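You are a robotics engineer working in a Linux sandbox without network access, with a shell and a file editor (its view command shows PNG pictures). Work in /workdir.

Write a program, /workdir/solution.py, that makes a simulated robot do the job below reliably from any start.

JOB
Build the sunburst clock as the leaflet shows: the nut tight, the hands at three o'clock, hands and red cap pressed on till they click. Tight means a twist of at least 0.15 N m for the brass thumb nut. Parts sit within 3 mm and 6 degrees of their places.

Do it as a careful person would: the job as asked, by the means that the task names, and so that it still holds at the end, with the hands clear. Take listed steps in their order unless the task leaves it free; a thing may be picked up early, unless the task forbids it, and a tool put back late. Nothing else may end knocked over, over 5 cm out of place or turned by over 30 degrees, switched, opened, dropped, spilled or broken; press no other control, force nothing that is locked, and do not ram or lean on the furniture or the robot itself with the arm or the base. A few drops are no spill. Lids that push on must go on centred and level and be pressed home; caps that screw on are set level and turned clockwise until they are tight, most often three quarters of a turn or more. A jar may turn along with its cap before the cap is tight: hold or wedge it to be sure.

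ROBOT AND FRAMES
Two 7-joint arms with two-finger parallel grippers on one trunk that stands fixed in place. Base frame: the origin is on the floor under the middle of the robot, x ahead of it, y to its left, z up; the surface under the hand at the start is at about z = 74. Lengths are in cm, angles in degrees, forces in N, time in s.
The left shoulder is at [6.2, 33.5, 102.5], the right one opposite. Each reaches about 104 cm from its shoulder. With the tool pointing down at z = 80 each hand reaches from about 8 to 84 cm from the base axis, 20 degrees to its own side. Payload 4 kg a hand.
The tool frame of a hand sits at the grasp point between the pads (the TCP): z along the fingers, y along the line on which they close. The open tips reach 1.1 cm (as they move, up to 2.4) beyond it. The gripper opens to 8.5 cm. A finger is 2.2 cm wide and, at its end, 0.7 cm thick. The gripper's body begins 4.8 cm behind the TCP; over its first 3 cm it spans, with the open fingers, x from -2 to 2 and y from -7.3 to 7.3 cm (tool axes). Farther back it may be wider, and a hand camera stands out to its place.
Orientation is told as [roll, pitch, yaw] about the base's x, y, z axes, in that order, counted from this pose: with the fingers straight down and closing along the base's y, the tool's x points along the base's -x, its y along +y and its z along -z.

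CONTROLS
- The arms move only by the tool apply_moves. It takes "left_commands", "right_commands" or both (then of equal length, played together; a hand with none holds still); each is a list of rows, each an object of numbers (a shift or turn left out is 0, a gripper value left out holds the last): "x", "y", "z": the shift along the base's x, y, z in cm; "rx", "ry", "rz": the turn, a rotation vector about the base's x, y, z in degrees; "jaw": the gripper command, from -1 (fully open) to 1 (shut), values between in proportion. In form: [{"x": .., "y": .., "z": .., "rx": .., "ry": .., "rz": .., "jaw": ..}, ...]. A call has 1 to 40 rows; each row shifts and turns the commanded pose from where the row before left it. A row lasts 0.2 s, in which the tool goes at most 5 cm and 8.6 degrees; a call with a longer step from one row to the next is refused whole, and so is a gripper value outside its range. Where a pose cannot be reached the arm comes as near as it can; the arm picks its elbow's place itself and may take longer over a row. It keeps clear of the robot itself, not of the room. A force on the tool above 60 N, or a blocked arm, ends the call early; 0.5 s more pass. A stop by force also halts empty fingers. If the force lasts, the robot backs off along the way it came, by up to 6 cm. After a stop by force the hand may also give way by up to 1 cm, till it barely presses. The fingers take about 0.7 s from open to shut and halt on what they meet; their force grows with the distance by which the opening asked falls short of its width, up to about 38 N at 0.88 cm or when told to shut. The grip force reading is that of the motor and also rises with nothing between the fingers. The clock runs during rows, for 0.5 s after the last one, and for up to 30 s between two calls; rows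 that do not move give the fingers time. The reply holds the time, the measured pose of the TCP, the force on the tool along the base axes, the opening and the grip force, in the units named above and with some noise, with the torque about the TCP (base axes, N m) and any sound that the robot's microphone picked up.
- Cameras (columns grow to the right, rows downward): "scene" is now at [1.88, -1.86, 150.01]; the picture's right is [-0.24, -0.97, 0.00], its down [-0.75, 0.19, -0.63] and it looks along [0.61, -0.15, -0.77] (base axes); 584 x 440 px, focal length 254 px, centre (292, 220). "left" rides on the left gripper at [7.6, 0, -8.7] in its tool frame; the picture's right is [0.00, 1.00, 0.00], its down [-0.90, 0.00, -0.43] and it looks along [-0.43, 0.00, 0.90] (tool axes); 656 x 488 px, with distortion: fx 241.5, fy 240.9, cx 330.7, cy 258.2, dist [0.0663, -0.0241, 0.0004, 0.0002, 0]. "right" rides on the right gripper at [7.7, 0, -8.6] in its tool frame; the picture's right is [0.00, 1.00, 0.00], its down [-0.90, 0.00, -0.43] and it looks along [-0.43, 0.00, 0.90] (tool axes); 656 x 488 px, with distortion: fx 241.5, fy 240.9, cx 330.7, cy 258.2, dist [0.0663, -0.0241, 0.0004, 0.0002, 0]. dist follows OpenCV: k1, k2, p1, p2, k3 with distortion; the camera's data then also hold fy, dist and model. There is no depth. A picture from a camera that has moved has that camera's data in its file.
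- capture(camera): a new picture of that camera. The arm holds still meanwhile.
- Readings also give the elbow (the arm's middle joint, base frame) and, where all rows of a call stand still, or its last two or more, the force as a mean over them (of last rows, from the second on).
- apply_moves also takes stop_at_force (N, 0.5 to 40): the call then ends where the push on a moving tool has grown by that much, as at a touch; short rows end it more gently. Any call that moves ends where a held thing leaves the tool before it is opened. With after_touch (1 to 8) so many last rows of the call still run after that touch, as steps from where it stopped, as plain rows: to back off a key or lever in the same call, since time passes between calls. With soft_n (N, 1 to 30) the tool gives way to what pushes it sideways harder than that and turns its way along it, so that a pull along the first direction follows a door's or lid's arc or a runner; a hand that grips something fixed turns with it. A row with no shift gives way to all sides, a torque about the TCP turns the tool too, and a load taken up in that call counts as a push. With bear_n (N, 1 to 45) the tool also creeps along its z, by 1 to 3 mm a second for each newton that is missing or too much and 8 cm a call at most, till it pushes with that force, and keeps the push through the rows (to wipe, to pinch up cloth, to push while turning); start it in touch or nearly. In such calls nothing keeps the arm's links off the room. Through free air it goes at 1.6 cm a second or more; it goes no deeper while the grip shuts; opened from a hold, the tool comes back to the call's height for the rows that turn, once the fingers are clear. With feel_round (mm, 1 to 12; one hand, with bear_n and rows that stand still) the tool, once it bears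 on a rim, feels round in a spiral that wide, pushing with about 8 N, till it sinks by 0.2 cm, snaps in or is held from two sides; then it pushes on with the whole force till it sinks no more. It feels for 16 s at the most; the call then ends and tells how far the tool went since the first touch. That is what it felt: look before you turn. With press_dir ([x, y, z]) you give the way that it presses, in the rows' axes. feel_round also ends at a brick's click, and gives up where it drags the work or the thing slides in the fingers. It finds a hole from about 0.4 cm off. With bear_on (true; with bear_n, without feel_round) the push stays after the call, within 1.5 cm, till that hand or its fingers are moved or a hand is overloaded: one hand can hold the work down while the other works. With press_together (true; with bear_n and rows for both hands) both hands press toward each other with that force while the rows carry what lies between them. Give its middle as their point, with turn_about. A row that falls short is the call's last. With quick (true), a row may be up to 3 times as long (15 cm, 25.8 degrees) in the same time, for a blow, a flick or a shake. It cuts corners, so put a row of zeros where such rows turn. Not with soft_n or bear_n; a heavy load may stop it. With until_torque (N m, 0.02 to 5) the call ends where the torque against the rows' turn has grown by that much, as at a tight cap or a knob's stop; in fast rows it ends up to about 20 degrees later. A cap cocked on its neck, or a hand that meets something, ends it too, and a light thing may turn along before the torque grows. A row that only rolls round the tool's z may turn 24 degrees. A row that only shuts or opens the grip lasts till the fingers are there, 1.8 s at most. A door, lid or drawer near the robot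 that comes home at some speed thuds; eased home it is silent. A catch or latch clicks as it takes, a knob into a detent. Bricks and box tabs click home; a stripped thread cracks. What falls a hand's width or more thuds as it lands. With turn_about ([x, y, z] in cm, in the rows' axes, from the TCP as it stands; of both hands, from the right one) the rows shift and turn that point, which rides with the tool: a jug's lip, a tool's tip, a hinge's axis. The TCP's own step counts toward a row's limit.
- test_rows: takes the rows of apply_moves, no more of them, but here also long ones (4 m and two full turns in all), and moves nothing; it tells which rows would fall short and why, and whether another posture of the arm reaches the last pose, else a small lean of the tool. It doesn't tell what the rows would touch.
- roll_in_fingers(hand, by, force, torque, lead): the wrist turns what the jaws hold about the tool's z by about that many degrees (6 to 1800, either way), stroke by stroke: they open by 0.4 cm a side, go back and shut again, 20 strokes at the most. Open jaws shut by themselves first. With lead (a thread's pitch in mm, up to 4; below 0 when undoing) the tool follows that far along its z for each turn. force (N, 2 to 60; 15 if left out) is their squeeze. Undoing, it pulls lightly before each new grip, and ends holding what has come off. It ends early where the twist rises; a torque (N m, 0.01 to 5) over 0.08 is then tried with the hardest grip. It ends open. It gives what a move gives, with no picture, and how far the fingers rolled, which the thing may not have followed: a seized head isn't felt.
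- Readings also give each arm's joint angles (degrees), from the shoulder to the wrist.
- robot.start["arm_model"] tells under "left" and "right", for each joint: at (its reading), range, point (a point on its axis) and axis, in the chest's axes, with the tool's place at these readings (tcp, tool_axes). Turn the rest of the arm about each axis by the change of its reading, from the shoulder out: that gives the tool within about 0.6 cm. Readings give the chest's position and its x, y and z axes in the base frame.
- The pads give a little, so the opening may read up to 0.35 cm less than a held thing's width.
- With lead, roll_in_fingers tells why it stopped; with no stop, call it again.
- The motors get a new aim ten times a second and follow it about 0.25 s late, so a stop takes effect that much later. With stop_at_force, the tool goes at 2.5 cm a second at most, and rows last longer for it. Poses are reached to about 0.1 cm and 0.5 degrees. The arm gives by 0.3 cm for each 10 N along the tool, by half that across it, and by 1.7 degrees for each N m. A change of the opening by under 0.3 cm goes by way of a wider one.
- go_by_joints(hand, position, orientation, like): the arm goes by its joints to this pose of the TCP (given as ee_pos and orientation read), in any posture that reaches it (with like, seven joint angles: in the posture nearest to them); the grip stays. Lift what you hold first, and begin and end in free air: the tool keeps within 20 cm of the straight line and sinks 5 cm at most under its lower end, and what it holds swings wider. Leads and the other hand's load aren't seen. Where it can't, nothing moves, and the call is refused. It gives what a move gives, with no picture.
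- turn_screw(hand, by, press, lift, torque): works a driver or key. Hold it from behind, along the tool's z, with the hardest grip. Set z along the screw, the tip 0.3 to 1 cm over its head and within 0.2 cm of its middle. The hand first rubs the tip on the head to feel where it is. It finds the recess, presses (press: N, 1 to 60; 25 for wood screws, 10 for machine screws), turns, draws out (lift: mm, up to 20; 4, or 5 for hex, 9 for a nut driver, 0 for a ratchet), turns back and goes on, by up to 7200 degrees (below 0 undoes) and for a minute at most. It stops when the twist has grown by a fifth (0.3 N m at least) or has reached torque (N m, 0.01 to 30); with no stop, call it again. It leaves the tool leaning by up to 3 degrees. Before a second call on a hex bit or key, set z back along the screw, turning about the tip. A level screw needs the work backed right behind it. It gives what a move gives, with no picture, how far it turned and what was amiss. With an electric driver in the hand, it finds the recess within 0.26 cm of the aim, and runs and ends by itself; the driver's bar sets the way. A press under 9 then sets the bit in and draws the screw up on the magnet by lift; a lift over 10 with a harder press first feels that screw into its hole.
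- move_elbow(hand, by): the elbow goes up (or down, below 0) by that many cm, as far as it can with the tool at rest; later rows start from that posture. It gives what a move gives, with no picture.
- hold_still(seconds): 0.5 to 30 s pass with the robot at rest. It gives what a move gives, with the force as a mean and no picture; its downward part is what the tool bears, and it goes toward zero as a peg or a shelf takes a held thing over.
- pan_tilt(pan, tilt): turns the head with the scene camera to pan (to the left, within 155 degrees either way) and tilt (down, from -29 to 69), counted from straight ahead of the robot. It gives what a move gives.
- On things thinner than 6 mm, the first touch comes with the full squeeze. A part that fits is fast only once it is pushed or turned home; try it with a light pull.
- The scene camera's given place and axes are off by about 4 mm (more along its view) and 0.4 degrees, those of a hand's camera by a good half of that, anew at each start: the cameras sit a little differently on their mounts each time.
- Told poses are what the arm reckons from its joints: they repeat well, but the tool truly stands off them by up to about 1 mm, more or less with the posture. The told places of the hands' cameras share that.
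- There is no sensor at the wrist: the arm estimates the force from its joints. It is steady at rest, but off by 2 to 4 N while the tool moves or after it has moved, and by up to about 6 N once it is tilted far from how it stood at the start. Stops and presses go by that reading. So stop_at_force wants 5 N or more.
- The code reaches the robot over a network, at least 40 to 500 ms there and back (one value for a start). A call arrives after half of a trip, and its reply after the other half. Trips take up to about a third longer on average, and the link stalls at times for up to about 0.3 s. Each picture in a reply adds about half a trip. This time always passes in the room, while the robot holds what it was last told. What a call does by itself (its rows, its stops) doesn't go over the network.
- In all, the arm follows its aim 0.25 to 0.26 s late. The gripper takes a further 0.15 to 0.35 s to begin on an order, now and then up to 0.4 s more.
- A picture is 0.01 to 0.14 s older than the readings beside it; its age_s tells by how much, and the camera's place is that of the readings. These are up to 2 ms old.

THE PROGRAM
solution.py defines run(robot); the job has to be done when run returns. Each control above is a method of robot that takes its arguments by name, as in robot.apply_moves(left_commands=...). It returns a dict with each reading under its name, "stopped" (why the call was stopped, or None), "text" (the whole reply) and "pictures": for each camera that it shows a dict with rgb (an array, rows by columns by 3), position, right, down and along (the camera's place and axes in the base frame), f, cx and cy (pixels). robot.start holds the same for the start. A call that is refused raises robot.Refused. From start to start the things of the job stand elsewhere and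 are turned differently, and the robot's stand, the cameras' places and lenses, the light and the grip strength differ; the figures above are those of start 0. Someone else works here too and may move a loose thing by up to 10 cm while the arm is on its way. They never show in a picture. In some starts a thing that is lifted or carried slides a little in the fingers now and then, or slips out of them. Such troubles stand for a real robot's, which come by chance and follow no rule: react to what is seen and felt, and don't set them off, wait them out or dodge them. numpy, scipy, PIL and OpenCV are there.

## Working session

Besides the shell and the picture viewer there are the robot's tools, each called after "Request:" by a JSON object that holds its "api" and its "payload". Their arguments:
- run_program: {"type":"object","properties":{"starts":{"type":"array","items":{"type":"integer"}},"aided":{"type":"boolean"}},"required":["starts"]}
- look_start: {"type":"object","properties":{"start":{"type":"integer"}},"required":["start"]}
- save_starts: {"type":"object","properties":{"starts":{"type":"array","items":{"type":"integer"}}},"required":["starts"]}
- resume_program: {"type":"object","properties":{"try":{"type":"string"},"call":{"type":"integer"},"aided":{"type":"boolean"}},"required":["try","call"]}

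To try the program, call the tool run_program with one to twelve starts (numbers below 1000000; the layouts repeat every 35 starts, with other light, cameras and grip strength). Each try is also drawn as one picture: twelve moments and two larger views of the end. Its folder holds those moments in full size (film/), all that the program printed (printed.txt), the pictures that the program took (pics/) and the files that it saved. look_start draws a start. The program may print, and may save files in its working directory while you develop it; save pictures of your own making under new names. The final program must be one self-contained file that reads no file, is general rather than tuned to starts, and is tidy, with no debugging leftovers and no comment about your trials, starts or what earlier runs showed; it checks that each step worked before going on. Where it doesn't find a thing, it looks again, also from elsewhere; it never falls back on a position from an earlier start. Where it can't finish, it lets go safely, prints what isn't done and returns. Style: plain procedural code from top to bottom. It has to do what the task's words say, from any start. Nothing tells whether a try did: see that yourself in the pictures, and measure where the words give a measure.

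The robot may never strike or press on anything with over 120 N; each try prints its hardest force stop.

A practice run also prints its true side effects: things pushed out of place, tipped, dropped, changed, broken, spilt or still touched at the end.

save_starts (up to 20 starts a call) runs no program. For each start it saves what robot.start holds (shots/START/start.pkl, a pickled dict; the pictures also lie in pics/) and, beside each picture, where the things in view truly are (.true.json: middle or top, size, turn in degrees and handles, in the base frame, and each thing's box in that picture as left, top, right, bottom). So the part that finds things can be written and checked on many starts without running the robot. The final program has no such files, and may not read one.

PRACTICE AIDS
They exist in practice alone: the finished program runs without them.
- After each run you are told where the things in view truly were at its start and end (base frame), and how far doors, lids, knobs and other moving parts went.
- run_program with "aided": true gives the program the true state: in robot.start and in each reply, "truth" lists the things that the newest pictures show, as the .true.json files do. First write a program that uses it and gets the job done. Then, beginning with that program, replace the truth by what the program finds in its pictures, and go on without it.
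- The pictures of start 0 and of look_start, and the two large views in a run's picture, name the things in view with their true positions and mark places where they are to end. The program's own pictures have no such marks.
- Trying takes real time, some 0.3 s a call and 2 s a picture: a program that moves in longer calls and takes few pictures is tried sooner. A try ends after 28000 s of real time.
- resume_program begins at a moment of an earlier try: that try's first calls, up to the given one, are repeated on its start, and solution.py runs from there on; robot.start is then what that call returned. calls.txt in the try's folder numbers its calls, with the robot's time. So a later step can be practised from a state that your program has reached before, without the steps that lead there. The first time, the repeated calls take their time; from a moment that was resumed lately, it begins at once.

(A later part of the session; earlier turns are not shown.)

View /workdir/dev/a.png

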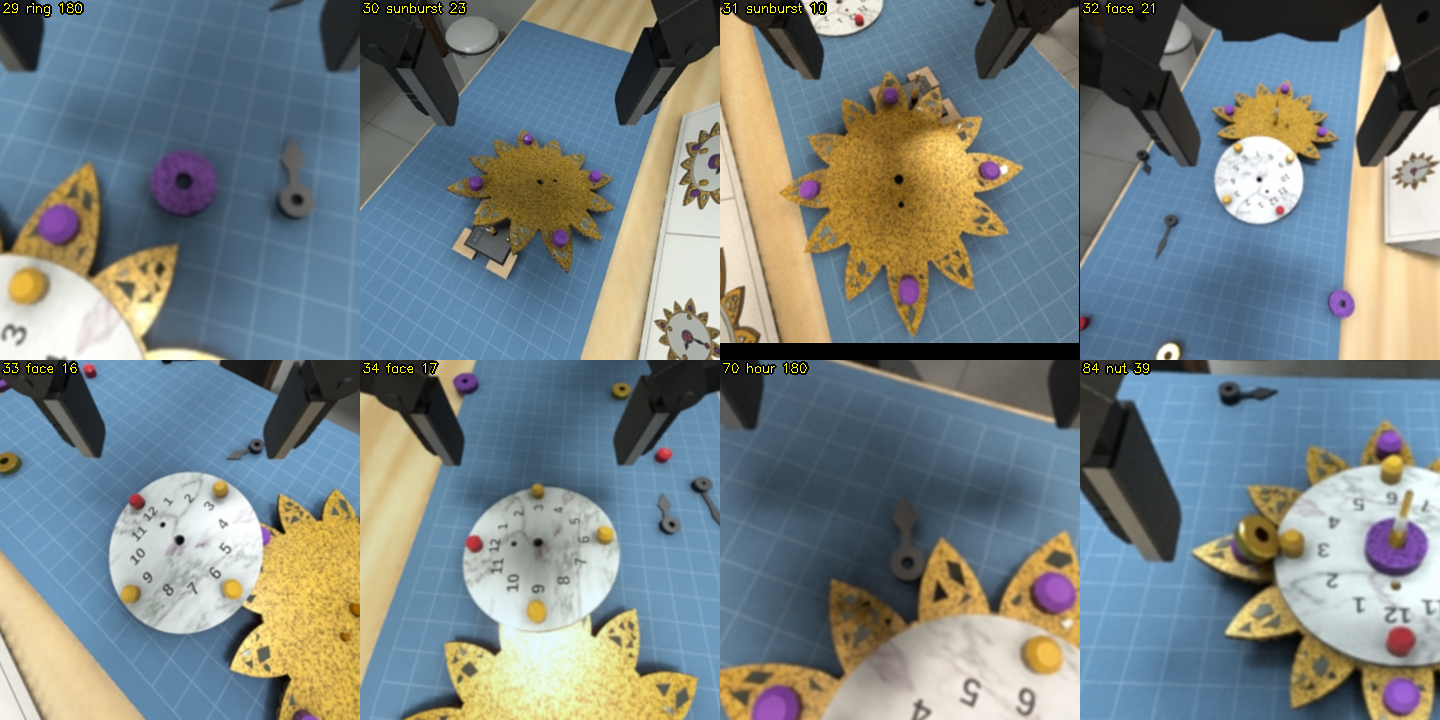

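```bash
cd /workdir && cat dev/mk.sh && dev/mk.sh final && wc -l solution.py dev/src/* && cat dev/src/a_head.py dev/src/b_see.py
```

```text
#!/bin/bash
cd /workdir/dev
if [ "$1" = final ]; then cat src/[a-y]_*.py > ../solution.py; else cat src/[a-z]_*.py > ../solution.py; fi
python3 -m py_compile ../solution.py && wc -l ../solution.py; rm -rf ../__pycache__
1247 ../solution.py
  1247 solution.py
   191 dev/src/a_head.py
   411 dev/src/b_see.py
   166 dev/src/c_arm.py
   151 dev/src/d_look.py
    94 dev/src/e_plan.py
   234 dev/src/f_job.py
    82 dev/src/z_log.py
  2576 total
"""Build the sunburst clock in the leaflet's order.

Lengths are in cm, angles in degrees. A pose is a 4x4 matrix in the robot's base frame.
The frame of a part sits under its hole, with z up and y towards twelve o'clock.
The grid printed on the project board serves to locate the hand cameras exactly.
"""
from contextlib import suppress
from itertools import product
from types import SimpleNamespace

import cv2
import numpy as np
from scipy import ndimage
from scipy.optimize import least_squares
from scipy.spatial.transform import Rotation

S = SimpleNamespace()  # what is known of the robot and the table


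class Trouble(Exception):
    """A step did not work out."""


# ---------------------------------------------------------------- poses

UP = np.array([0.0, 0.0, 1.0])
DOWN = np.diag([-1.0, 1.0, -1.0])  # the tool's axes with the fingers straight down


def wrap(angle, middle=0.0):
    return (angle - middle + 180) % 360 - 180 + middle


def unit(v):
    return v / np.maximum(np.linalg.norm(v, axis=-1, keepdims=True), 1e-9)


def ramp(value, low, high):
    return np.clip((value - low) / (high - low), 0, 1)


def turn(vector):
    return Rotation.from_rotvec(vector, degrees=True).as_matrix()


def turn_of(axes):
    return Rotation.from_matrix(axes).as_rotvec(degrees=True)


def pose(axes, place):
    T = np.zeros(np.shape(axes)[:-2] + (4, 4))
    T[..., :3, :3], T[..., :3, 3], T[..., 3, 3] = axes, place, 1
    return T


def level_pose(x, y, z, yaw=0.0):
    return pose(turn([0, 0, yaw]), [x, y, z])


def raised(T, height):
    return level_pose(0, 0, height) @ T


def nudged(T, step, pivot):
    """T turned by step[3:] about the pivot, then shifted by step[:3]."""
    R = turn(step[3:])
    return pose(R, pivot - R @ pivot + step[:3]) @ T


def inverse(T):
    return np.linalg.inv(T)


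def apply(T, points):
    return np.asarray(points, float) @ T[:3, :3].T + T[:3, 3]


def yaw_of(T):
    return np.degrees(np.arctan2(T[..., 1, 0] - T[..., 0, 1], T[..., 0, 0] + T[..., 1, 1]))


def tilt_of(T):
    return np.degrees(np.arccos(np.clip(T[2, 2], -1, 1)))


def apart(A, B):
    """Level distance between two poses."""
    return np.linalg.norm(A[:2, 3] - B[:2, 3])


# ---------------------------------------------------------------- the kit

TABLE_TOP = 74.0
BOARD_TOP = 74.8
BOARD_HALF = np.array([42.0, 16.5])
BOARD_HUE = np.array([0.73, 1.0, 1.21])  # red, green and blue of the board in white light
GRID = np.array([0.9973, 0.9945])  # the lines lie two such units apart
CRADLE = level_pose(0, 2, 0)  # in the frame of the board, whose y points to the leaflet
SPINDLE = 6.95  # height of the shaft's tip over the board
PIN = 2.1  # the locating pin stands this far from the shaft, towards twelve
PITCH = 0.125  # of the thread
THREAD = 0.75  # the nut meets the thread this far above its seat
QUARTERS = np.array([[0, 1], [1, 0], [0, -1], [-1, 0]])


def circle(radius, z, x=0.0, y=0.0):
    a = np.radians(np.arange(0, 360, 10))
    return np.c_[x + radius * np.cos(a), y + radius * np.sin(a), np.full(len(a), z)]


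def drum(radius, bottom, top, x=0.0, y=0.0):
    return np.r_[circle(radius, bottom, x, y), circle(radius, top, x, y)]


def petals():
    t = np.linspace(0, 1, 7)
    rim = []
    for i in range(12):
        along, half = 6.24 + t * (3.54 if i % 3 else 4.93), 1.44 * (1 - t ** 2.2)
        petal = np.c_[np.r_[along, along[-2:0:-1]], np.r_[-half, half[-2:0:-1]], np.full(12, 0.5)]
        rim.append(petal @ turn([0, 0, 30 * i]).T)
    return np.vstack(rim)


def kit_part(title, colour, radius, height, seat, hole, **more):
    """A round part; the other parts add to this.

    shapes: (kind, colour, points) that outline it; marks: (colour, weight, points) that tell
    how it is turned; bumps: (x, y, radius, top) of what stands in the fingers' way;
    handles: where the fingers take it, and width: how wide it is there.
    """
    part = SimpleNamespace(title=title, colour=colour, radius=radius, height=height, seat=seat,
                           shapes=[("solid", colour, drum(radius, 0, height)),
                                   ("flat", colour, circle(radius, height))], marks=[],
                           bumps=[(0, 0, radius, height)], handles=[(0, 0, 0)], width=2 * radius,
                           span=radius, plate=False, pointer=None, clicks=False)
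    vars(part).update(more)
    if hole:
        part.shapes.append(("hole", colour, circle(hole, height)))
    return part


def kit_plate(title, colour, radius, seat, rim, stud_ring, stud_radius, stud_colours):
    studs = stud_ring * QUARTERS
    span = np.linalg.norm(rim[:, :2], axis=1).max()
    shapes = [("flat", colour, rim), ("hole", colour, circle(0.27, 0.5, 0, PIN))]
    shapes += [("solid", c, drum(0.945 * stud_radius, 0.5, 1.38, *s)) for c, s in zip(stud_colours, studs)]
    marks = [(c, 0.25, circle(0.3, 1.2, *s)[::9]) for c, s in zip(stud_colours, studs)]
    return kit_part(title, colour, radius, 0.5, seat, 0.44, shapes=shapes, marks=marks, span=span,
                    bumps=[(0, 0, span, 0.5)] + [(*s, stud_radius, 1.7) for s in studs],
                    handles=[(*s, 0.5) for s in studs], width=2 * stud_radius, plate=True)


def kit_hand(title, seat, hole, pointer, blade):
    """blade: pairs of distance from the hole and half width."""
    R = turn([0, 0, pointer])
    along, half = np.array(blade).T
    rim = np.c_[np.r_[along, along[::-1]], np.r_[-half, half[::-1]], np.full(2 * len(along), 0.12)]
    spine = np.c_[np.linspace(1.3, along[-1] - 0.7, 8), np.zeros(8), np.full(8, 0.12)]
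    around = np.r_[spine + [0, 1.1, 0], spine - [0, 1.1, 0]]
    return kit_part(title, "dark", 0.8, 0.8, seat, hole, span=along[-1], pointer=pointer, clicks=True,
                    shapes=[("solid", "dark", drum(0.8, 0, 0.8)), ("open", "dark", rim @ R.T)],
                    marks=[("dark", 1, spine @ R.T), ("dark", -1, around @ R.T)],
                    bumps=[(0, 0, 0.8, 0.8)] + [(*p[:2], 0.7, 0.15) for p in spine[1::2] @ R.T])


def kit_movement():
    corners = 2.8 * np.array([[1, 1], [-1, 1], [-1, -1], [1, -1]])
    case = np.r_[np.c_[corners, np.full(4, 1.2)], np.c_[corners, np.full(4, 1.6)]]
    shapes = [("solid", "dark", case), ("solid", "brass", drum(0.385, 1.7, 4.5)),
              ("solid", "brass", drum(0.17, 5.5, 6.7))]
    return kit_part("movement", "dark", 2.8, 1.6, 0, 0, shapes=shapes, span=5.5, marks=[("dark", 1, 0.85 * case)],
                    bumps=[(0, 0, 5.3, 1.6), (0, PIN, 0.25, 3.0), (0, 0, 0.4, SPINDLE)])


PARTS = {
    "movement": kit_movement(),
    "sunburst": kit_plate("gold sunburst", "brass", 7.5, 1.6, petals(), 7.95, 0.8, ["purple"] * 4),
    "face": kit_plate("clock face", "white", 6.4, 2.1, circle(6.4, 0.5), 5.4, 0.64,
                      ["red", "gold", "gold", "gold"]),
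    "ring": kit_part("purple ring", "purple", 1.6, 0.8, 2.6, 0.44),
    "nut": kit_part("thumb nut", "brass", 1.19, 0.9, 3.4, 0.4,
                    shapes=[("solid", "brass", np.r_[drum(1.19, 0.15, 0.75), drum(1.04, 0, 0.9)])]),
    "hour": kit_hand("hour hand", 4.55, 0.3, 0, [(0.9, 0.26), (1.65, 0.26), (2.27, 0.66), (3.62, 0.03)]),
    "minute": kit_hand("minute hand", 5.45, 0.2, 90, [(0.9, 0.23), (2.4, 0.23), (3.3, 0.43), (5.27, 0.03)]),
    "cap": kit_part("red cap", "red", 0.75, 1.2, 6.33, 0, clicks=True,
                    shapes=[("solid", "red", np.r_[drum(0.75, 0.1, 0.97), circle(0.44, 1.2)])]),
}
ORDER = ["sunburst", "face", "ring", "nut", "hour", "minute", "cap"]


# ---------------------------------------------------------------- pictures

def make_view(picture):
    u, _, v = np.linalg.svd(np.array([picture["right"], picture["down"], picture["along"]], float))
    return SimpleNamespace(camera=pose((u @ v).T, picture["position"]), tool=None, width=None,
                           focal=np.array([picture["f"], picture.get("fy", picture["f"])]),
                           centre=np.array([picture["cx"], picture["cy"]]),
                           dist=np.array(picture.get("dist", np.zeros(5)), float),
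                           rgb=cv2.GaussianBlur(np.asarray(picture["rgb"], np.float32), (0, 0), 0.6))


def project(view, points):
    q = (points - view.camera[:3, 3]) @ view.camera[:3, :3]
    x, y = (np.clip(q[..., i] / np.maximum(q[..., 2], 1e-3), -1.8, 1.8) for i in (0, 1))
    k, r2 = view.dist, x * x + y * y
    gain = 1 + r2 * (k[0] + r2 * (k[1] + r2 * k[4]))
    u = x * gain + 2 * k[2] * x * y + k[3] * (r2 + 2 * x * x)
    v = y * gain + 2 * k[3] * x * y + k[2] * (r2 + 2 * y * y)
    return np.where((r2 < 3)[..., None], np.stack([u, v], -1) * view.focal + view.centre, -1e3)


def sample(image, pixels):
    grid = pixels.reshape(len(pixels), -1, 2).astype(np.float32)
    values = cv2.remap(image, grid[..., 0], grid[..., 1], cv2.INTER_LINEAR)
    return values.reshape(pixels.shape[:-1] + image.shape[2:])


def tip_length(width):
    """How far the finger tips reach beyond the grasp point."""
    return np.interp(width, [2.1, 2.9, 4.25, 6.4, 8.5], [2.4, 2.34, 2.2, 1.77, 1.08])


def in_sight(view, points):
    """Which points are in the picture and not behind the gripper."""
    pixels = project(view, points)
    seen = ((pixels > 6) & (pixels < np.array(view.rgb.shape[1::-1]) - 7)).all(-1)
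    if view.tool is not None:
        to_tool = inverse(view.tool)
        eye, q = apply(to_tool, view.camera[:3, 3]), apply(to_tool, points)
        for x in (1.2, 0.4, -0.4, -1.2):
            share = (eye[0] - x) / np.maximum(eye[0] - q[..., 0], 1e-6)
            y = np.abs(eye[1] + share * (q[..., 1] - eye[1])) - view.width / 2
            back = tip_length(view.width) - eye[2] - share * (q[..., 2] - eye[2])
            finger = (back > -0.15) & (y > -0.12 - 0.3 * np.maximum(back - 3.5, 0)) & (y < 1.1 + 1.2 * back)
            seen &= (share >= 1) | ~(finger | (back > tip_length(view.width) + 3.2))
    return seen


def board_raster(step, half, z=0.0):
    x, y = np.meshgrid(np.arange(-half[0], half[0] + 0.01, step), np.arange(-half[1], half[1] + 0.01, step))
    return apply(S.board, np.stack([x, y, np.full_like(x, z)], -1))


def sort_colours(view):
    """Balance the picture on the board's blue and rate each pixel for the colours of the kit."""
    spots = board_raster(1.0, BOARD_HALF - 1)
    colours = sample(view.rgb, project(view, spots))[in_sight(view, spots)]
    colours = colours[colours[:, 1] > 1.08 * colours[:, 0] + 3]
    light = np.median(colours[:, 1]) if len(colours) > 20 else 150.0
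    colours = colours[colours.max(1) < 245]
    gain = BOARD_HUE / np.median(colours / colours[:, 1:2], 0) if len(colours) > 20 else np.ones(3)
    burnt = ramp(view.rgb.max(2), 243, 254)
    balanced = view.rgb * (1 + (1 - burnt[..., None]) * (gain - 1))
    hue, sat, value = cv2.split(cv2.cvtColor(balanced.astype(np.float32), cv2.COLOR_RGB2HSV))
    sat = sat * value / (value + 6)

    def near(middle, half):
        return ramp(np.abs(wrap(hue - middle)), half + 6, half - 6)

    vivid = ramp(sat * (1 + 1.2 * burnt), 0.14, 0.26)
    warm = near(45, 22)
    gold = warm * ramp(sat, 0.48, 0.62)
    white = (1 - vivid) * ramp(value / light, 0.5, 0.95)
    glare = (1 - vivid) * ramp(value / min(1.6 * light, 250), 0.8, 1)
    tones = {"blue": near(200, 35) * vivid, "gold": gold, "white": white,
             "wood": warm * vivid - gold * vivid,
             "brass": np.minimum(0.55 * warm * vivid + 0.45 * gold + glare, 1),
             "purple": near(283, 32) * ramp(sat, 0.15, 0.3),
             "red": near(355, 18) * ramp(sat, 0.2, 0.4),
             "dark": np.maximum((1 - vivid) * ramp(value / light, 1.7, 0.5), ramp(value / light, 0.3, 0.15))}
    view.tones = {colour: tone.astype(np.float32) for colour, tone in tones.items()}


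# ---------------------------------------------------------------- fitting poses to pictures

def peak_of(curve, score):
    """For each row, the best index by score, and the curve's peak there to a fraction of a step."""
    rows, i = np.arange(len(curve)), score[:, 1:-1].argmax(1) + 1
    before, at, after = curve[rows, i - 1], curve[rows, i], curve[rows, i + 1]
    return i, np.clip(0.5 * (before - after) / np.minimum(before - 2 * at + after, -1e-9), -1, 1)


def fit_pose(find_marks, T, pivot, spread, reaches):
    """Move T so that its marks fall on what the pictures show; spread tells how far it may be off.

    find_marks(T, reach) lists (view, points, normals in the picture, gaps in pixels, weights).
    """
    total, prior = np.zeros(6), np.asarray(spread, float) ** -2
    for reach in reaches:
        rows, gaps, weights = [np.zeros((0, 6))], [[]], [[]]
        for view, points, normals, gap, weight in find_marks(nudged(T, total, pivot), reach):
            pixels = project(view, points)
            slope = np.stack([((project(view, points + 0.01 * e) - pixels) * normals).sum(1) * 100
                              for e in np.eye(3)], 1)
            rows.append(np.c_[slope, np.radians(np.cross(points - pivot - total[:3], slope))])
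            gaps.append(gap)
            weights.append(weight)
        J, gaps, weights = np.vstack(rows), np.concatenate(gaps), np.concatenate(weights)
        step = np.zeros(6)
        for scale in reach * np.array([1, 0.6, 0.4, 0.3, 0.3]):
            weighted = J.T * (2 * weights / (1 + ((J @ step - gaps) / scale) ** 2))
            step = np.linalg.solve(weighted @ J + np.diag(prior), weighted @ gaps - prior * total)
        total += step
    return nudged(T, total, pivot)


def grid_marks(view, board, reach):
    """Where the board's grid lines are seen, up to reach / 10 cm from where they are expected."""
    lines = [(x, y, 1, 0) for x in range(-40, 41, 2) for y in range(-14, 15, 2)]
    lines = np.array(lines + [(x, y, 0, 1) for x in range(-39, 40, 2) for y in range(-15, 16, 2)], float)
    points = apply(board, np.c_[lines[:, :2] * GRID, np.zeros(len(lines))])
    across = lines[:, 2:] @ board[:3, :2].T
    along = np.cross(board[:3, 2], across)
    pixels = project(view, points)
    normals = unit(project(view, points + 0.1 * along) - pixels)[:, ::-1] * [1, -1]
    zoom = ((project(view, points + 0.1 * across) - pixels) * normals).sum(1) * 10
    use = in_sight(view, points) & (np.abs(zoom) > 5)
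    if not use.any():
        return []
    points, across, along, normals, zoom = (a[use] for a in (points, across, along, normals, zoom))
    offsets = np.linspace(-0.92, 0.92, 47)
    patch = project(view, points[:, None, None] + across[:, None, None] * offsets[:, None, None]
                    + along[:, None, None] * np.linspace(-0.7, 0.7, 7)[:, None])
    shade = np.log(sample(view.rgb, patch)[..., :2].sum(-1) + 5).mean(2)
    ridge = ndimage.gaussian_filter1d(shade, 1.1) - ndimage.gaussian_filter1d(shade, 4.5, mode="nearest")
    on_board = ndimage.minimum_filter1d(sample(view.tones["blue"], patch).mean(2), 11) > 0.6
    crest = ridge == ndimage.maximum_filter1d(ridge, 3)
    score = ridge * (on_board & crest & (np.abs(offsets) <= reach / 10))
    i, fraction = peak_of(ridge, score)
    return [(view, points, normals, (offsets[i] + 0.04 * fraction) * zoom, 1.0 * (score.max(1) > 0.012))]


def locate_camera(view, spread):
    """Correct the camera's pose by the grid. Returns how many pieces of line agree with it."""
    seen = fit_pose(lambda T, reach: grid_marks(view, T, reach), S.board, view.camera[:3, 3],
                    [spread] * 3 + [1.5 * spread] * 3, (7, 4, 2) if spread > 0.3 else (5, 2))
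    view.camera = S.board @ inverse(seen) @ view.camera
    return sum(weight[np.abs(gap) < 0.8].sum() for *_, gap, weight in grid_marks(view, S.board, 2))


def outline(view, T, kind, points):
    """Evenly spaced points on the outline of one shape, with their outward normals in the picture."""
    points = apply(T, points)
    if kind == "solid":
        points = points[cv2.convexHull(project(view, points).astype(np.float32), returnPoints=False).ravel()]
    points = np.r_[points, points[:1]]
    pixels = project(view, points)
    sides = np.diff(pixels, axis=0)
    outward = np.sign((pixels[:-1, 0] * sides[:, 1] - pixels[:-1, 1] * sides[:, 0]).sum())
    lengths = np.linalg.norm(sides, axis=1) + 1e-9
    ends = np.cumsum(lengths)
    total = ends[-2] if kind == "open" else ends[-1]
    count = int(np.clip(total / 2.5, 8, 200))
    at = (np.arange(count) + 0.5) * total / count
    i = np.searchsorted(ends, at)
    spaced = points[i + 1] + ((ends[i] - at) / lengths[i])[:, None] * (points[i] - points[i + 1])
    return spaced, unit(sides[i])[:, ::-1] * [1, -1] * outward * (-1 if kind == "hole" else 1)


def edge_marks(views, shapes, T, reach):
    """For each shape and view, the edges found within reach pixels of the outline."""
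    marks = []
    offsets = np.arange(-np.ceil(reach) - 3, np.ceil(reach) + 3.5)
    for view in views:
        for kind, colour, points in shapes:
            if not in_sight(view, apply(T, points)).any():
                continue
            points, normals = outline(view, T, kind, points)
            use = in_sight(view, points)
            if not use.any():
                continue
            points, normals = points[use], normals[use]
            patch = (project(view, points)[:, None, None] + normals[:, None, None] * offsets[:, None, None]
                     + (normals[:, ::-1] * [1, -1])[:, None, None] * np.array([[-1], [0], [1]]))
            rgb = sample(view.rgb, patch).mean(2)
            change = ndimage.gaussian_filter1d(rgb - 0.55 * rgb.mean(2, keepdims=True), 0.8, 1, 1, mode="nearest")
            edge = np.linalg.norm(change, axis=2) / (rgb.mean((1, 2))[:, None] + 25)
            tone = sample(view.tones[colour], patch).mean(2)
            if kind == "hole":
                tone = tone * rgb.sum(2) / (rgb.sum(2).max(1, keepdims=True) + 1)
            inner, outer = np.roll(tone, 2, 1), np.roll(tone, -2, 1)
            likely = np.clip(2.5 * (inner - outer), 0, 1) * 0.7 + 0.3 * ramp(inner, 0.1, 0.5)
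            crest = edge == ndimage.maximum_filter1d(edge, 3)
            weight = np.tanh(edge / 0.06) * likely * crest * (np.abs(offsets) <= reach)
            i, fraction = peak_of(edge, weight * np.exp(-0.5 * (offsets / reach) ** 2))
            marks.append((view, points, normals, offsets[i] + fraction, weight[np.arange(len(i)), i]))
    return marks


def match(name, views, T):
    """How well the part at this pose agrees with the views, from 0 to 1, in the worst of them."""
    shapes = [shape for shape in PARTS[name].shapes if shape[0] != "hole" or not on_shaft(T)]
    scores = []
    for view in views:
        marks = edge_marks([view], shapes, T, 2)
        rated = [weight * np.exp(-0.5 * (gap / 1.2) ** 2) for *_, gap, weight in marks]
        count = sum(len(r) for r in rated)
        whole = sum(len(outline(view, T, kind, points)[0]) for kind, _, points in shapes) if count else 1
        scores.append(sum(r.sum() for r in rated) / max(count, 0.45 * whole))
    return min(scores)


def refine(name, views, T, spread, reaches=(6, 4, 3, 2, 2)):
    """Fit the part's outline to the views. Returns its pose and how well it matches."""
    part = PARTS[name]
    fitted = fit_pose(lambda at, reach: edge_marks(views, part.shapes, at, reach), T,
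                      apply(T, [0, 0, part.height / 2]), spread, reaches)
    if not part.marks:
        fitted = fitted @ level_pose(0, 0, 0, -yaw_of(inverse(T) @ fitted))
    return fitted, match(name, views, fitted)


LYING = (1, 1, 0.001, 0.01, 0.01, 15)  # spreads for a part that lies flat at a known height
SLIDING = (0.2, 0.2, 0.7, 0.01, 0.01, 15)  # for one that sits level on the shaft at some height
FREE = (1, 1, 0.7, 20, 20, 20)


def refine_turned(name, views, T, pivot, spread):
    """As refine, for a part that may have swung about this point by up to 36 degrees."""
    part = PARTS[name]
    if not part.marks:
        return refine(name, views, T, spread)
    marks = np.vstack([points for _, weight, points in part.marks if weight > 0])

    def rating(fit):
        return fit[1] * (0.3 + np.mean([in_sight(view, apply(fit[0], marks)) for view in views]))

    starts = [nudged(T, np.r_[0, 0, 0, a * T[:3, 2]], pivot) for a in range(-36, 37, 4 if part.plate else 6)]
    return max((refine(name, views, start, spread) for start in starts), key=rating)


def best_yaw(name, view, T):
    """Turn the part about its own axis so that its marks fit the picture."""
    if not PARTS[name].marks:
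        return T
    yaws = np.arange(0, 360, 3)
    axes = T[:3, :3] @ turn(yaws[:, None] * [0, 0, 1])
    score = 0
    for colour, weight, points in PARTS[name].marks:
        spots = np.einsum("nij,kj->nki", axes, points) + T[:3, 3]
        tone = sample(view.tones[colour], project(view, spots)) * in_sight(view, spots)
        score = score + weight * tone.mean(1)
    return T @ level_pose(0, 0, 0, yaws[ndimage.gaussian_filter1d(score, 1, mode="wrap").argmax()])


def quarter_turn(views, T, z, rate):
    """Turn T by quarters so that the pin's place rates best; also returns by how much it wins."""
    scores = np.zeros(4)
    for view in views:
        for i, (x, y) in enumerate(PIN * QUARTERS):
            spots = apply(T, np.stack([circle(0.1, z, x, y), circle(0.55, z, x, y)]))
            scores[i] += rate(view, project(view, spots)) * in_sight(view, spots).all() / len(views)
    return T @ level_pose(0, 0, 0, -90 * scores.argmax()), np.diff(np.sort(scores))[-1]


def hole_darkness(view, pixels):
    middle, around = sample(view.rgb[..., 0], pixels).mean(1) + 10
    return 1 - middle / around


def pin_shine(view, pixels):
    return sample(view.tones["brass"], pixels)[0].mean()


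def on_shaft(T):
    return "movement" in S.where and apart(T, S.where["movement"]) < 0.6


def beyond_edge(point):
    """How far a point lies outside the board, and the level way outward from there."""
    local = apply(inverse(S.board), point)[:2]
    beyond = np.abs(local) - BOARD_HALF
    way = np.sign(local) * unit(np.maximum(beyond, 1e-3 * (beyond == beyond.max())))
    return beyond @ np.abs(way), S.board[:3, :2] @ way


def height_at(points, margin=0.0, skip=None):
    """Top of the table and of the known things within the margin of these points."""
    x, y, _ = np.moveaxis(apply(inverse(S.board), points), -1, 0)
    over_board = (np.abs(x) < BOARD_HALF[0] + 0.1) & (np.abs(y) < BOARD_HALF[1] + 0.1)
    leaflet = (np.abs(x) < 30 + margin) * (TABLE_TOP + 2 * (y + margin - 19.5))
    top = np.maximum(np.where(over_board, BOARD_TOP, TABLE_TOP), leaflet)
    for name, T in S.where.items():
        for bump_x, bump_y, radius, height in PARTS[name].bumps if name != skip else []:
            bump = apply(T, [bump_x, bump_y, height])
            near = np.hypot(points[..., 0] - bump[0], points[..., 1] - bump[1]) < radius + margin
            top = np.maximum(top, near * (max(bump[2], T[2, 3]) + radius * np.linalg.norm(T[2, :2])))
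    return top


def resting_place(name, view, point):
    """Where the part lies whose top is seen in line with this point: on the clock, board or table."""
    eye, part = view.camera[:3, 3], PARTS[name]

    def lying_at(z):
        place = eye + (point - eye) * (z + part.height - eye[2]) / (point[2] - eye[2])
        return level_pose(*place[:2], z, yaw_of(S.board))

    levels = [(part.seat, 0.6)] if "movement" in S.where else []
    levels += [(PARTS[n].seat + 0.5, PARTS[n].span - 1) for n in ("face", "sunburst") if n in S.done and n != name]
    for height, radius in levels:
        if apart(lying_at(BOARD_TOP + height), S.where["movement"]) < radius:
            return lying_at(BOARD_TOP + height)
    return lying_at(BOARD_TOP if beyond_edge(point)[0] < part.radius / 2 else TABLE_TOP)


def tipped(name, T):
    """The part at this place, tipped over the board's edge with its rim on the table."""
    radius, tilts = PARTS[name].radius, np.radians(np.arange(1, 50, 0.2))
    beyond, outward = beyond_edge(T[:3, 3])
    tilt = tilts[np.abs(radius * np.sin(tilts) + beyond * np.tan(tilts) - BOARD_TOP + TABLE_TOP).argmin()]
    axes = turn(np.cross([0, 0, np.degrees(tilt)], outward)) @ turn([0, 0, yaw_of(T)])
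    return pose(axes, [*T[:2, 3], TABLE_TOP + radius * np.sin(tilt)])


def detect(name, view):
    """Look for a part in the whole picture. Returns its pose, as if it lay flat, and its match."""
    part, step = PARTS[name], 0.5 if PARTS[name].radius > 2 else 0.2
    spots = board_raster(step, BOARD_HALF + [9, 5], part.height)
    seen = in_sight(view, spots) & (np.linalg.norm(spots - view.camera[:3, 3], axis=-1) < 55)
    seen = seen.astype(np.float32)
    tone = sample(view.tones[part.colour], project(view, spots)) * seen
    inner = part.span - 1 if name == "sunburst" else part.radius + 0.45
    n = int((inner + 1) / step) + 1
    radius = step * np.hypot(*np.mgrid[-n:n + 1, -n:n + 1])
    contrast = 0
    for sign, kernel in ((1, radius < part.radius), (-1, (radius > inner) & (radius < inner + 1))):
        kernel = (kernel / kernel.sum()).astype(np.float32)
        sums = [cv2.filter2D(a, -1, kernel, borderType=cv2.BORDER_CONSTANT) for a in (tone, seen)]
        contrast = contrast + sign * sums[0] / np.maximum(sums[1], 0.7 if sign > 0 else 0.2)
    peaks = np.argwhere((contrast == ndimage.maximum_filter(contrast, n)) & (contrast > 0.12))
    peaks = sorted(peaks, key=lambda p: -contrast[tuple(p)])[:3 if part.radius > 2 else 10]
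    rival = {"hour": "minute", "minute": "hour"}.get(name)
    best = None, 0.0
    for peak in peaks:
        start = resting_place(name, view, spots[tuple(peak)])
        T, score = refine(name, [view], best_yaw(name, view, start), LYING)
        score *= in_sight(view, apply(T, circle(part.radius, part.height))).mean() ** 0.5
        if not on_shaft(T) and height_at(T[:3, 3], 0.3, name) > max(T[2, 3], BOARD_TOP) + 0.3:
            score *= 0.5
        if score > best[1]:
            if not rival or refine(rival, [view], best_yaw(rival, view, start), LYING)[1] < score:
                best = T, score
    return best


def measure(name, views, sightings):
    """The part's pose from two views in which it was sighted, however it lies, and its match."""
    part = PARTS[name]
    middle = np.array([0, 0, part.height / 2])
    eyes = [view.camera[:3, 3] for view in views]
    ways = [unit(apply(T, 1.4 * middle) - eye) for T, eye in zip(sightings, eyes)]
    across = [np.eye(3) - np.outer(way, way) for way in ways]
    centre = np.linalg.solve(sum(across), sum(a @ eye for a, eye in zip(across, eyes))) - 0.4 * middle
    fits = [refine(name, views, T, LYING) for T in sightings]
    if abs(beyond_edge(centre)[0]) < part.radius + 1:
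        yaw = yaw_of(max(fits, key=lambda fit: fit[1])[0])
        on_board, on_table = (refine(name, views, level_pose(*centre[:2], z, yaw), LYING)
                              for z in (BOARD_TOP, TABLE_TOP))
        on_edge = level_pose(*centre, yaw), 0
        for _ in range(3):
            on_edge = refine(name, views, tipped(name, on_edge[0]), LYING)
        fits = [fit for fit, low, high in ((on_board, -99, 0.1), (on_edge, -0.4, part.radius),
                                           (on_table, part.radius - 0.12, 99))
                if low < beyond_edge(fit[0][:3, 3])[0] < high] or fits
    T, score = max(fits, key=lambda fit: fit[1])
    if on_shaft(T) and not part.plate:
        T, score = refine(name, views, level_pose(*centre[:2], centre[2] - middle[2], yaw_of(T)), SLIDING)
    elif score < 0.5 or part.plate:
        tilts = [t * turn([0, 0, a])[0] for t in (30, 90) for a in range(0, 360, 60) if not part.plate]
        axes = [turn(tilt) @ T[:3, :3] for tilt in [[0, 0, 0]] + tilts]
        if part.pointer is not None:
            axes.append(axes[0] @ turn(180 * turn([0, 0, part.pointer])[:, 0]))
        starts = [T] + [pose(R, centre - R @ middle) for R in axes]
        free = max((refine(name, views, start, FREE) for start in starts), key=lambda fit: fit[1])
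        if free[1] > score + 0.12:
            T, score = free
    if name == "sunburst":
        T, lead = quarter_turn(views, T, 0.5, hole_darkness)
        score *= lead > 0.08
    return T, score


def board_in(view):
    """The board's rough pose in a picture of the whole scene, and the share of it that shows."""
    x, y = np.meshgrid(np.arange(160), np.arange(-130, 130))
    spots = np.stack([x, y, np.full(x.shape, BOARD_TOP)], -1)
    colours = sample(view.rgb / view.rgb.mean((0, 1)), project(view, spots))
    tint = (colours[..., 2] - colours[..., 0]) / (colours[..., 2] + colours[..., 0] + 0.1)
    blue_not_wood = (ramp(tint, 0.07, 0.15) - ramp(-tint, 0.07, 0.15)).astype(np.float32)
    around = np.moveaxis(np.mgrid[-50:51, -50:51][::-1], 0, -1)
    best = None, 0.0
    for yaw in range(-180, 0):
        beyond = (np.abs(around @ turn([0, 0, yaw])[:2, :2]) - BOARD_HALF).max(-1)
        kernel = (1.5 * ramp(beyond, 0.5, -0.5) - 0.5 * (beyond < 3)).astype(np.float32)
        scores = cv2.filter2D(blue_not_wood, -1, kernel, borderType=cv2.BORDER_CONSTANT) / (4 * BOARD_HALF.prod())
        if scores.max() > best[1]:
            best = level_pose(*spots.reshape(-1, 3)[scores.argmax()], yaw), scores.max()
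    if best[0] is not None and best[0][:2, 1] @ best[0][:2, 3] < 0:
        return best[0] @ level_pose(0, 0, 0, 180), best[1]
    return best
```

```bash
cd /workdir && cat dev/src/c_arm.py dev/src/d_look.py
```

```text
# ---------------------------------------------------------------- moving the arm in use

SHOULDER = {"left": np.array([6.2, 33.5, 102.5]), "right": np.array([6.2, -33.5, 102.5])}
SIDE = {"left": -1, "right": 1}
UPPER_ARM, FOREARM, WRIST_TO_TOOL = 42.1, 31.4, 30.95
OPEN = 8.5
OUT_OF_REACH = "the arm does not get there"


def reading(name):
    return np.array(S.reply[f"{S.hand}_{name}"])


def told_tool():
    axes = Rotation.from_euler("xyz", reading("orientation"), degrees=True).as_matrix()
    return pose(axes @ DOWN, reading("ee_pos"))


def tool():
    return S.drift[S.hand] @ told_tool()


def load_pose():
    return tool() @ S.hold


def posture(hand, T):
    """For tool poses T: the wrist's distance and bearing from the shoulder, its roll and its bend."""
    wrist = T[..., :3, 3] - WRIST_TO_TOOL * T[..., :3, 2] - SHOULDER[hand]
    reach, bearing = np.linalg.norm(wrist, axis=-1), np.arctan2(wrist[..., 1], wrist[..., 0])
    cosine = (reach ** 2 + FOREARM ** 2 - UPPER_ARM ** 2) / (2 * reach * FOREARM)
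    slope = np.arcsin(wrist[..., 2] / reach) - np.arccos(np.clip(cosine, -1, 1))
    forearm = np.stack([np.cos(slope) * np.cos(bearing), np.cos(slope) * np.sin(bearing), np.sin(slope)], -1)
    roll = wrap(SIDE[hand] * (yaw_of(T[..., :3, :3] @ DOWN) - np.degrees(bearing)), 180)
    return reach, np.degrees(bearing), roll, np.degrees(np.arccos((forearm * T[..., :3, 2]).sum(-1)))


def strain(hand, T):
    """How near the tool poses are to the arm's limits; infinite beyond them."""
    reach, _, roll, bend = posture(hand, T)
    nearness = ramp(reach, 69, 71.5) + 2 * ramp(np.abs(roll - 180), 115, 155) + ramp(bend, 100, 108)
    return np.where((reach > 30) & (reach < 71.5) & (np.abs(roll - 180) < 155) & (bend < 108), nearness, np.inf)


def gripper_discs(width):
    """Level discs (x, y, z and radius in the tool's frame) that cover the gripper from below."""
    half, tip = width / 2, tip_length(width)
    finger = np.array([(x, half + 0.4, tip, 0.55) for x in (-1.1, 0, 1.1)]
                      + [(0, half + 1, tip - 1.5, 1.3), (0, half + 2.5, tip - 3.2, 1.7), (0, 5.5, -4, 2.3)])
    return np.r_[finger, finger * [1, -1, 1, 1], [(0, 0, -4.6, 2.5), (4, 0, -5.8, 3), (7.6, 0, -6.5, 3.5)]]


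def part_discs(name, T):
    """The same for a part at the pose T."""
    bumps = np.array(PARTS[name].bumps)
    return np.c_[apply(T, bumps[:, :3] * [1, 1, 0]), bumps[:, 2]]


def carried(T, discs):
    return np.einsum("...ij,kj->...ki", T[..., :3, :3], discs[:, :3]) + T[..., None, :3, 3]


def clearance(T, discs, margin=0.0, skip=None):
    """The least height of the discs over what stands under them, for poses T."""
    points = carried(T, discs)
    return (points[..., 2] - height_at(points, discs[:, 3] + margin, skip)).min(-1)


def poses_between(start, goal, step, swing):
    """Tool poses in steps of at most step cm and swing degrees; the wrist rolls the way it can."""
    (_, bearing, roll, _), (_, goal_bearing, goal_roll, _) = posture(S.hand, start), posture(S.hand, goal)
    yaws = np.array([bearing + SIDE[S.hand] * wrap(roll, reading("joint angles")[6] + 180),
                     goal_bearing + SIDE[S.hand] * goal_roll])
    leans = [turn_of(T[:3, :3] @ DOWN @ turn(-yaw * UP)) for T, yaw in zip((start, goal), yaws)]
    angle = abs(yaws[1] - yaws[0]) + np.linalg.norm(leans[1] - leans[0])
    count = int(max(np.linalg.norm((goal - start)[:3, 3]) / step, angle / swing)) + 2
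    axes = turn(np.linspace(*leans, count)) @ turn(np.linspace(*yaws, count)[:, None] * UP) @ DOWN
    return pose(axes, np.linspace(start[:3, 3], goal[:3, 3], count))


def aimed():
    return S.drift[S.hand] @ S.aim[S.hand]


def note(reply, anew=False):
    """Keep a reply and the pose that the arm is holding to. Tells what ended the call early."""
    S.reply, S.heard = reply, S.heard + str(reply.get("heard") or "")
    told = told_tool()
    step = np.r_[(told - S.aim[S.hand])[:3, 3], turn_of(told[:3, :3] @ S.aim[S.hand][:3, :3].T)]
    short = not anew and (np.linalg.norm(step[:3]) > 0.5 or np.linalg.norm(step[3:]) > 2)
    stopped = reply["stopped"] or (OUT_OF_REACH if short else None)
    S.aim[S.hand] = told if anew or stopped else nudged(S.aim[S.hand], 0.25 * step, told[:3, 3])
    return stopped


def send(rows, **options):
    stopped = note(S.robot.apply_moves(**{f"{S.hand}_commands": rows}, **options))
    if S.load and reading("grip_width") < 0.3:
        name, S.where[S.load], S.load = S.load, load_pose(), None
        raise Trouble(f"the {PARTS[name].title} slipped out of the fingers")
    return stopped


def follow(way, width=None, **limits):
    """Move the tool through these poses. Tells why it stopped early, if it did."""
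    way = list(inverse(S.drift[S.hand]) @ np.array(way))
    while way:
        rows, aim = [], S.aim[S.hand]
        for T in way[:38]:
            shift, spin = np.round([(T - aim)[:3, 3], turn_of(T[:3, :3] @ aim[:3, :3].T)], 2)
            aim = pose(turn(spin) @ aim[:3, :3], aim[:3, 3] + shift)
            rows.append(dict(zip(("x", "y", "z", "rx", "ry", "rz"), np.r_[shift, spin].tolist())))
        if width is not None:
            rows[0]["jaw"] = 1 - 2 * width / OPEN
        S.aim[S.hand], way = aim, way[38:]
        stopped = send(rows + [{}, {}], **limits)
        if stopped:
            return stopped


def move(goal, step=1.0, swing=4.0, **limits):
    return follow(poses_between(aimed(), goal, step, swing)[1:], **limits)


def set_fingers(width):
    send([{"jaw": 1 - 2 * width / OPEN}])


def travel(goal, width=None):
    """Go to the goal over whatever stands in the way; a load is carried slowly and low."""
    step, swing, height = (1.5, 5, 1.2) if S.load else (3.3, 8, 3)
    discs = np.r_[gripper_discs(reading("grip_width")), gripper_discs(width or reading("grip_width"))]
    if S.load:
        discs = np.r_[discs, part_discs(S.load, S.hold)]
    for _ in range(2):
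        way = poses_between(aimed(), goal, step, swing)
        lifts = np.maximum(height - clearance(way, discs, 2.0, S.load), BOARD_TOP + 2.4 + height - way[:, 2, 3])
        lifts = ndimage.maximum_filter1d(np.maximum(lifts, 0), 3)
        index = np.arange(len(way))
        lifts = (lifts - 0.9 * step * np.abs(index[:, None] - index)).max(1)
        rise = [raised(way[0], z) for z in np.linspace(0, lifts[0], int(lifts[0] / step) + 2)[1:]]
        sink = [raised(goal, z) for z in np.linspace(lifts[-1], 0, int(lifts[-1] / step) + 2)]
        across = [raised(T, z) for T, z in zip(way, lifts)]
        stopped = follow(rise + across + sink) if width is None else follow(rise) or follow(across + sink, width)
        if stopped != OUT_OF_REACH:
            break
    if stopped:
        raise Trouble(stopped)


def rest_pose(hand):
    return pose(turn(SIDE[hand] * 90 * UP) @ DOWN, SHOULDER[hand] + [38, -12 * SIDE[hand], -4])


def unfold():
    """Bring the arm to its rest pose with the elbow up, however it stood."""
    rest = rest_pose(S.hand)
    _, bearing, roll, _ = posture(S.hand, rest)
    try:
        note(S.robot.go_by_joints(hand=S.hand, position=rest[:3, 3].tolist(),
                                  orientation=[0, 0, float(yaw_of(rest[:3, :3] @ DOWN))],
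                                  like=[float(SIDE[S.hand] * bearing), 16, 0, 100, 0, 64, float(roll - 180)]), True)
    except S.robot.Refused:
        move(rest, 4, 8)


# ---------------------------------------------------------------- looking

def take_picture():
    """A picture of the hand's camera, placed where the arm reckons it to be."""
    view = make_view(S.robot.capture(camera=S.hand)["pictures"][S.hand])
    view.told = told_tool() @ S.lens[S.hand]
    view.camera = S.bias[S.hand] @ view.told @ S.mount.get(S.hand, np.eye(4))
    view.tool, view.width = S.bias[S.hand] @ told_tool(), reading("grip_width")
    sort_colours(view)
    return view


def look():
    """A picture placed by the board's grid, which also tells how far the arm's readings are off."""
    view = take_picture()
    reckoned = view.camera
    enough = locate_camera(view, 0.12) > 30
    correction = view.camera @ inverse(reckoned)
    if not enough or np.linalg.norm((correction @ view.tool - view.tool)[:3, 3]) > 0.45:
        correction = np.eye(4)
    view.camera, view.tool = correction @ reckoned, correction @ view.tool
    S.drift[S.hand] = correction @ S.bias[S.hand]
    return view


def go_to_see(point, roll, offset):
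    """Bring the point to this offset in the tool's frame, leaning no more than the reach requires."""
    outward = unit((point - SHOULDER[S.hand]) * [1, 1, 0])
    yaw = np.degrees(np.arctan2(outward[1], outward[0])) + SIDE[S.hand] * roll
    for lean in range(0, 65, 5):
        axes = turn(lean * np.cross(outward, UP)) @ turn(yaw * UP) @ DOWN
        T = pose(axes, point - axes @ offset)
        T = raised(T, max(3 - clearance(T, gripper_discs(OPEN), 2.0), BOARD_TOP + SPINDLE + 3.5 - T[2, 3], 0))
        if posture(S.hand, T)[0] < 70.5:
            break
    travel(T, OPEN)


def find_board():
    pan, tilt = S.reply["head pan, tilt"]
    for more in (0, 30, -30, 60, -60):
        S.reply = S.robot.pan_tilt(pan=pan + more, tilt=tilt)
        S.board, share = board_in(make_view(S.robot.capture(camera="scene")["pictures"]["scene"]))
        if share > 0.5:
            return
    raise Trouble("the project board is not to be seen")


def circle_round(point):
    """Three pictures of a point on the board, with the hand rolled a third of a turn between them."""
    views = []
    for roll in (60, 180, 300):
        go_to_see(point, roll + 12 * (S.troubles % 3), [0, 0, 14])
        views.append(take_picture())
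    return views


def calibrate(views):
    """From views placed by the grid, work out how the camera truly sits on the hand."""
    if min([locate_camera(view, 0.4) for view in views]) < 30:
        raise Trouble("the board's grid is not to be seen")

    def unpack(p):
        return nudged(np.eye(4), np.r_[p[:3], 0, 0, p[3]], S.board[:3, 3]), pose(turn(p[7:]), p[4:7])

    def misfit(p):
        bias, mount = unpack(p)
        errors = [inverse(view.camera) @ bias @ view.told @ mount for view in views]
        return np.concatenate([np.r_[E[:3, 3] / 0.04, turn_of(E[:3, :3]) / 0.1] for E in errors]
                              + [p / [1, 1, 0.05, 2, 0.25, 0.25, 0.25, 0.3, 0.3, 0.3]])

    fit = least_squares(misfit, np.zeros(10))
    if np.abs(fit.fun).max() > 8:
        raise Trouble("the views of the grid disagree")
    S.bias[S.hand], S.mount[S.hand] = unpack(fit.x)


def find_movement():
    """Fix the board's place by the movement in its cradle, and measure the movement."""
    find_board()
    S.hand = S.main = min(SIDE, key=lambda hand: np.linalg.norm(S.board[:3, 3] - SHOULDER[hand]))
    S.bias[S.hand], S.mount = np.eye(4), {}
    views = circle_round(apply(S.board, [0, -1, 0]))
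    sightings = [T for T, score in (detect("movement", view) for view in views) if score > 0.35]
    if len(sightings) < 2:
        raise Trouble("the movement is not to be seen")
    place = np.mean([T[:3, 3] for T in sightings], 0)
    S.board = pose(S.board[:3, :3], place) @ inverse(CRADLE)
    calibrate(views)
    T, score = refine("movement", views, S.board @ CRADLE, LYING)
    if score < 0.35 or apart(T, S.board @ CRADLE) > 0.6:
        raise Trouble("the movement is not in its cradle")
    S.where["movement"] = quarter_turn(views, T, 2.4, pin_shine)[0]
    return True


def use(hand):
    """Go on with this arm; the other one makes room."""
    if hand != S.hand:
        travel(rest_pose(S.hand))
        S.hand = hand
    if hand not in S.mount:
        spots = apply(S.board, [[x, -4, 0] for x in range(-32, 33, 4)])
        calibrate(circle_round(min(spots, key=lambda spot: np.linalg.norm(spot - SHOULDER[hand]))))


def survey(names):
    """Look over the board, from other sides too, till these parts are found."""
    best = {name: 0.28 if PARTS[name].plate else 0.42 for name in names}
    for roll, y in ((180, 0), (110, -8), (250, 8)):
        for x in (0, 26, -28):
            use(S.main)
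            go_to_see(apply(S.board, [x, y, 0]), roll, [6, 0, 22])
            view = look()
            for name in names:
                T, score = detect(name, view)
                if score > best[name]:
                    S.where[name], best[name] = T, score
        if all(name in S.where for name in names):
            break
    return True


def inspect(name):
    """Measure from close by and from two sides how the part lies; search for it where it has gone."""
    span = PARTS[name].span
    for rolls in ((225, 135), (270, 180), (90, 180), (135, 225)):
        if name not in S.where:
            survey([name])
        views, sightings = [], []
        for roll in rolls if name in S.where else ():
            place = S.where[name][:3, 3]
            distance = {hand: np.linalg.norm((place - SHOULDER[hand])[:2]) for hand in SIDE}
            use(S.main if distance[S.main] < 86 else min(SIDE, key=distance.get))
            go_to_see(place, roll, [0.9 + 0.37 * span, 0, 8.4 + 0.5 * span])
            view = look()
            T, score = detect(name, view)
            if score > (0.25 if PARTS[name].plate else 0.4):
                S.where[name] = T
                views.append(view)
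                sightings.append(T)
        if len(views) == 2:
            T, score = measure(name, views, sightings)
            if score > 0.45:
                S.where[name] = T
                return
        if not views:
            S.where.pop(name, None)
    raise Trouble(f"the {PARTS[name].title} is not to be found")
```

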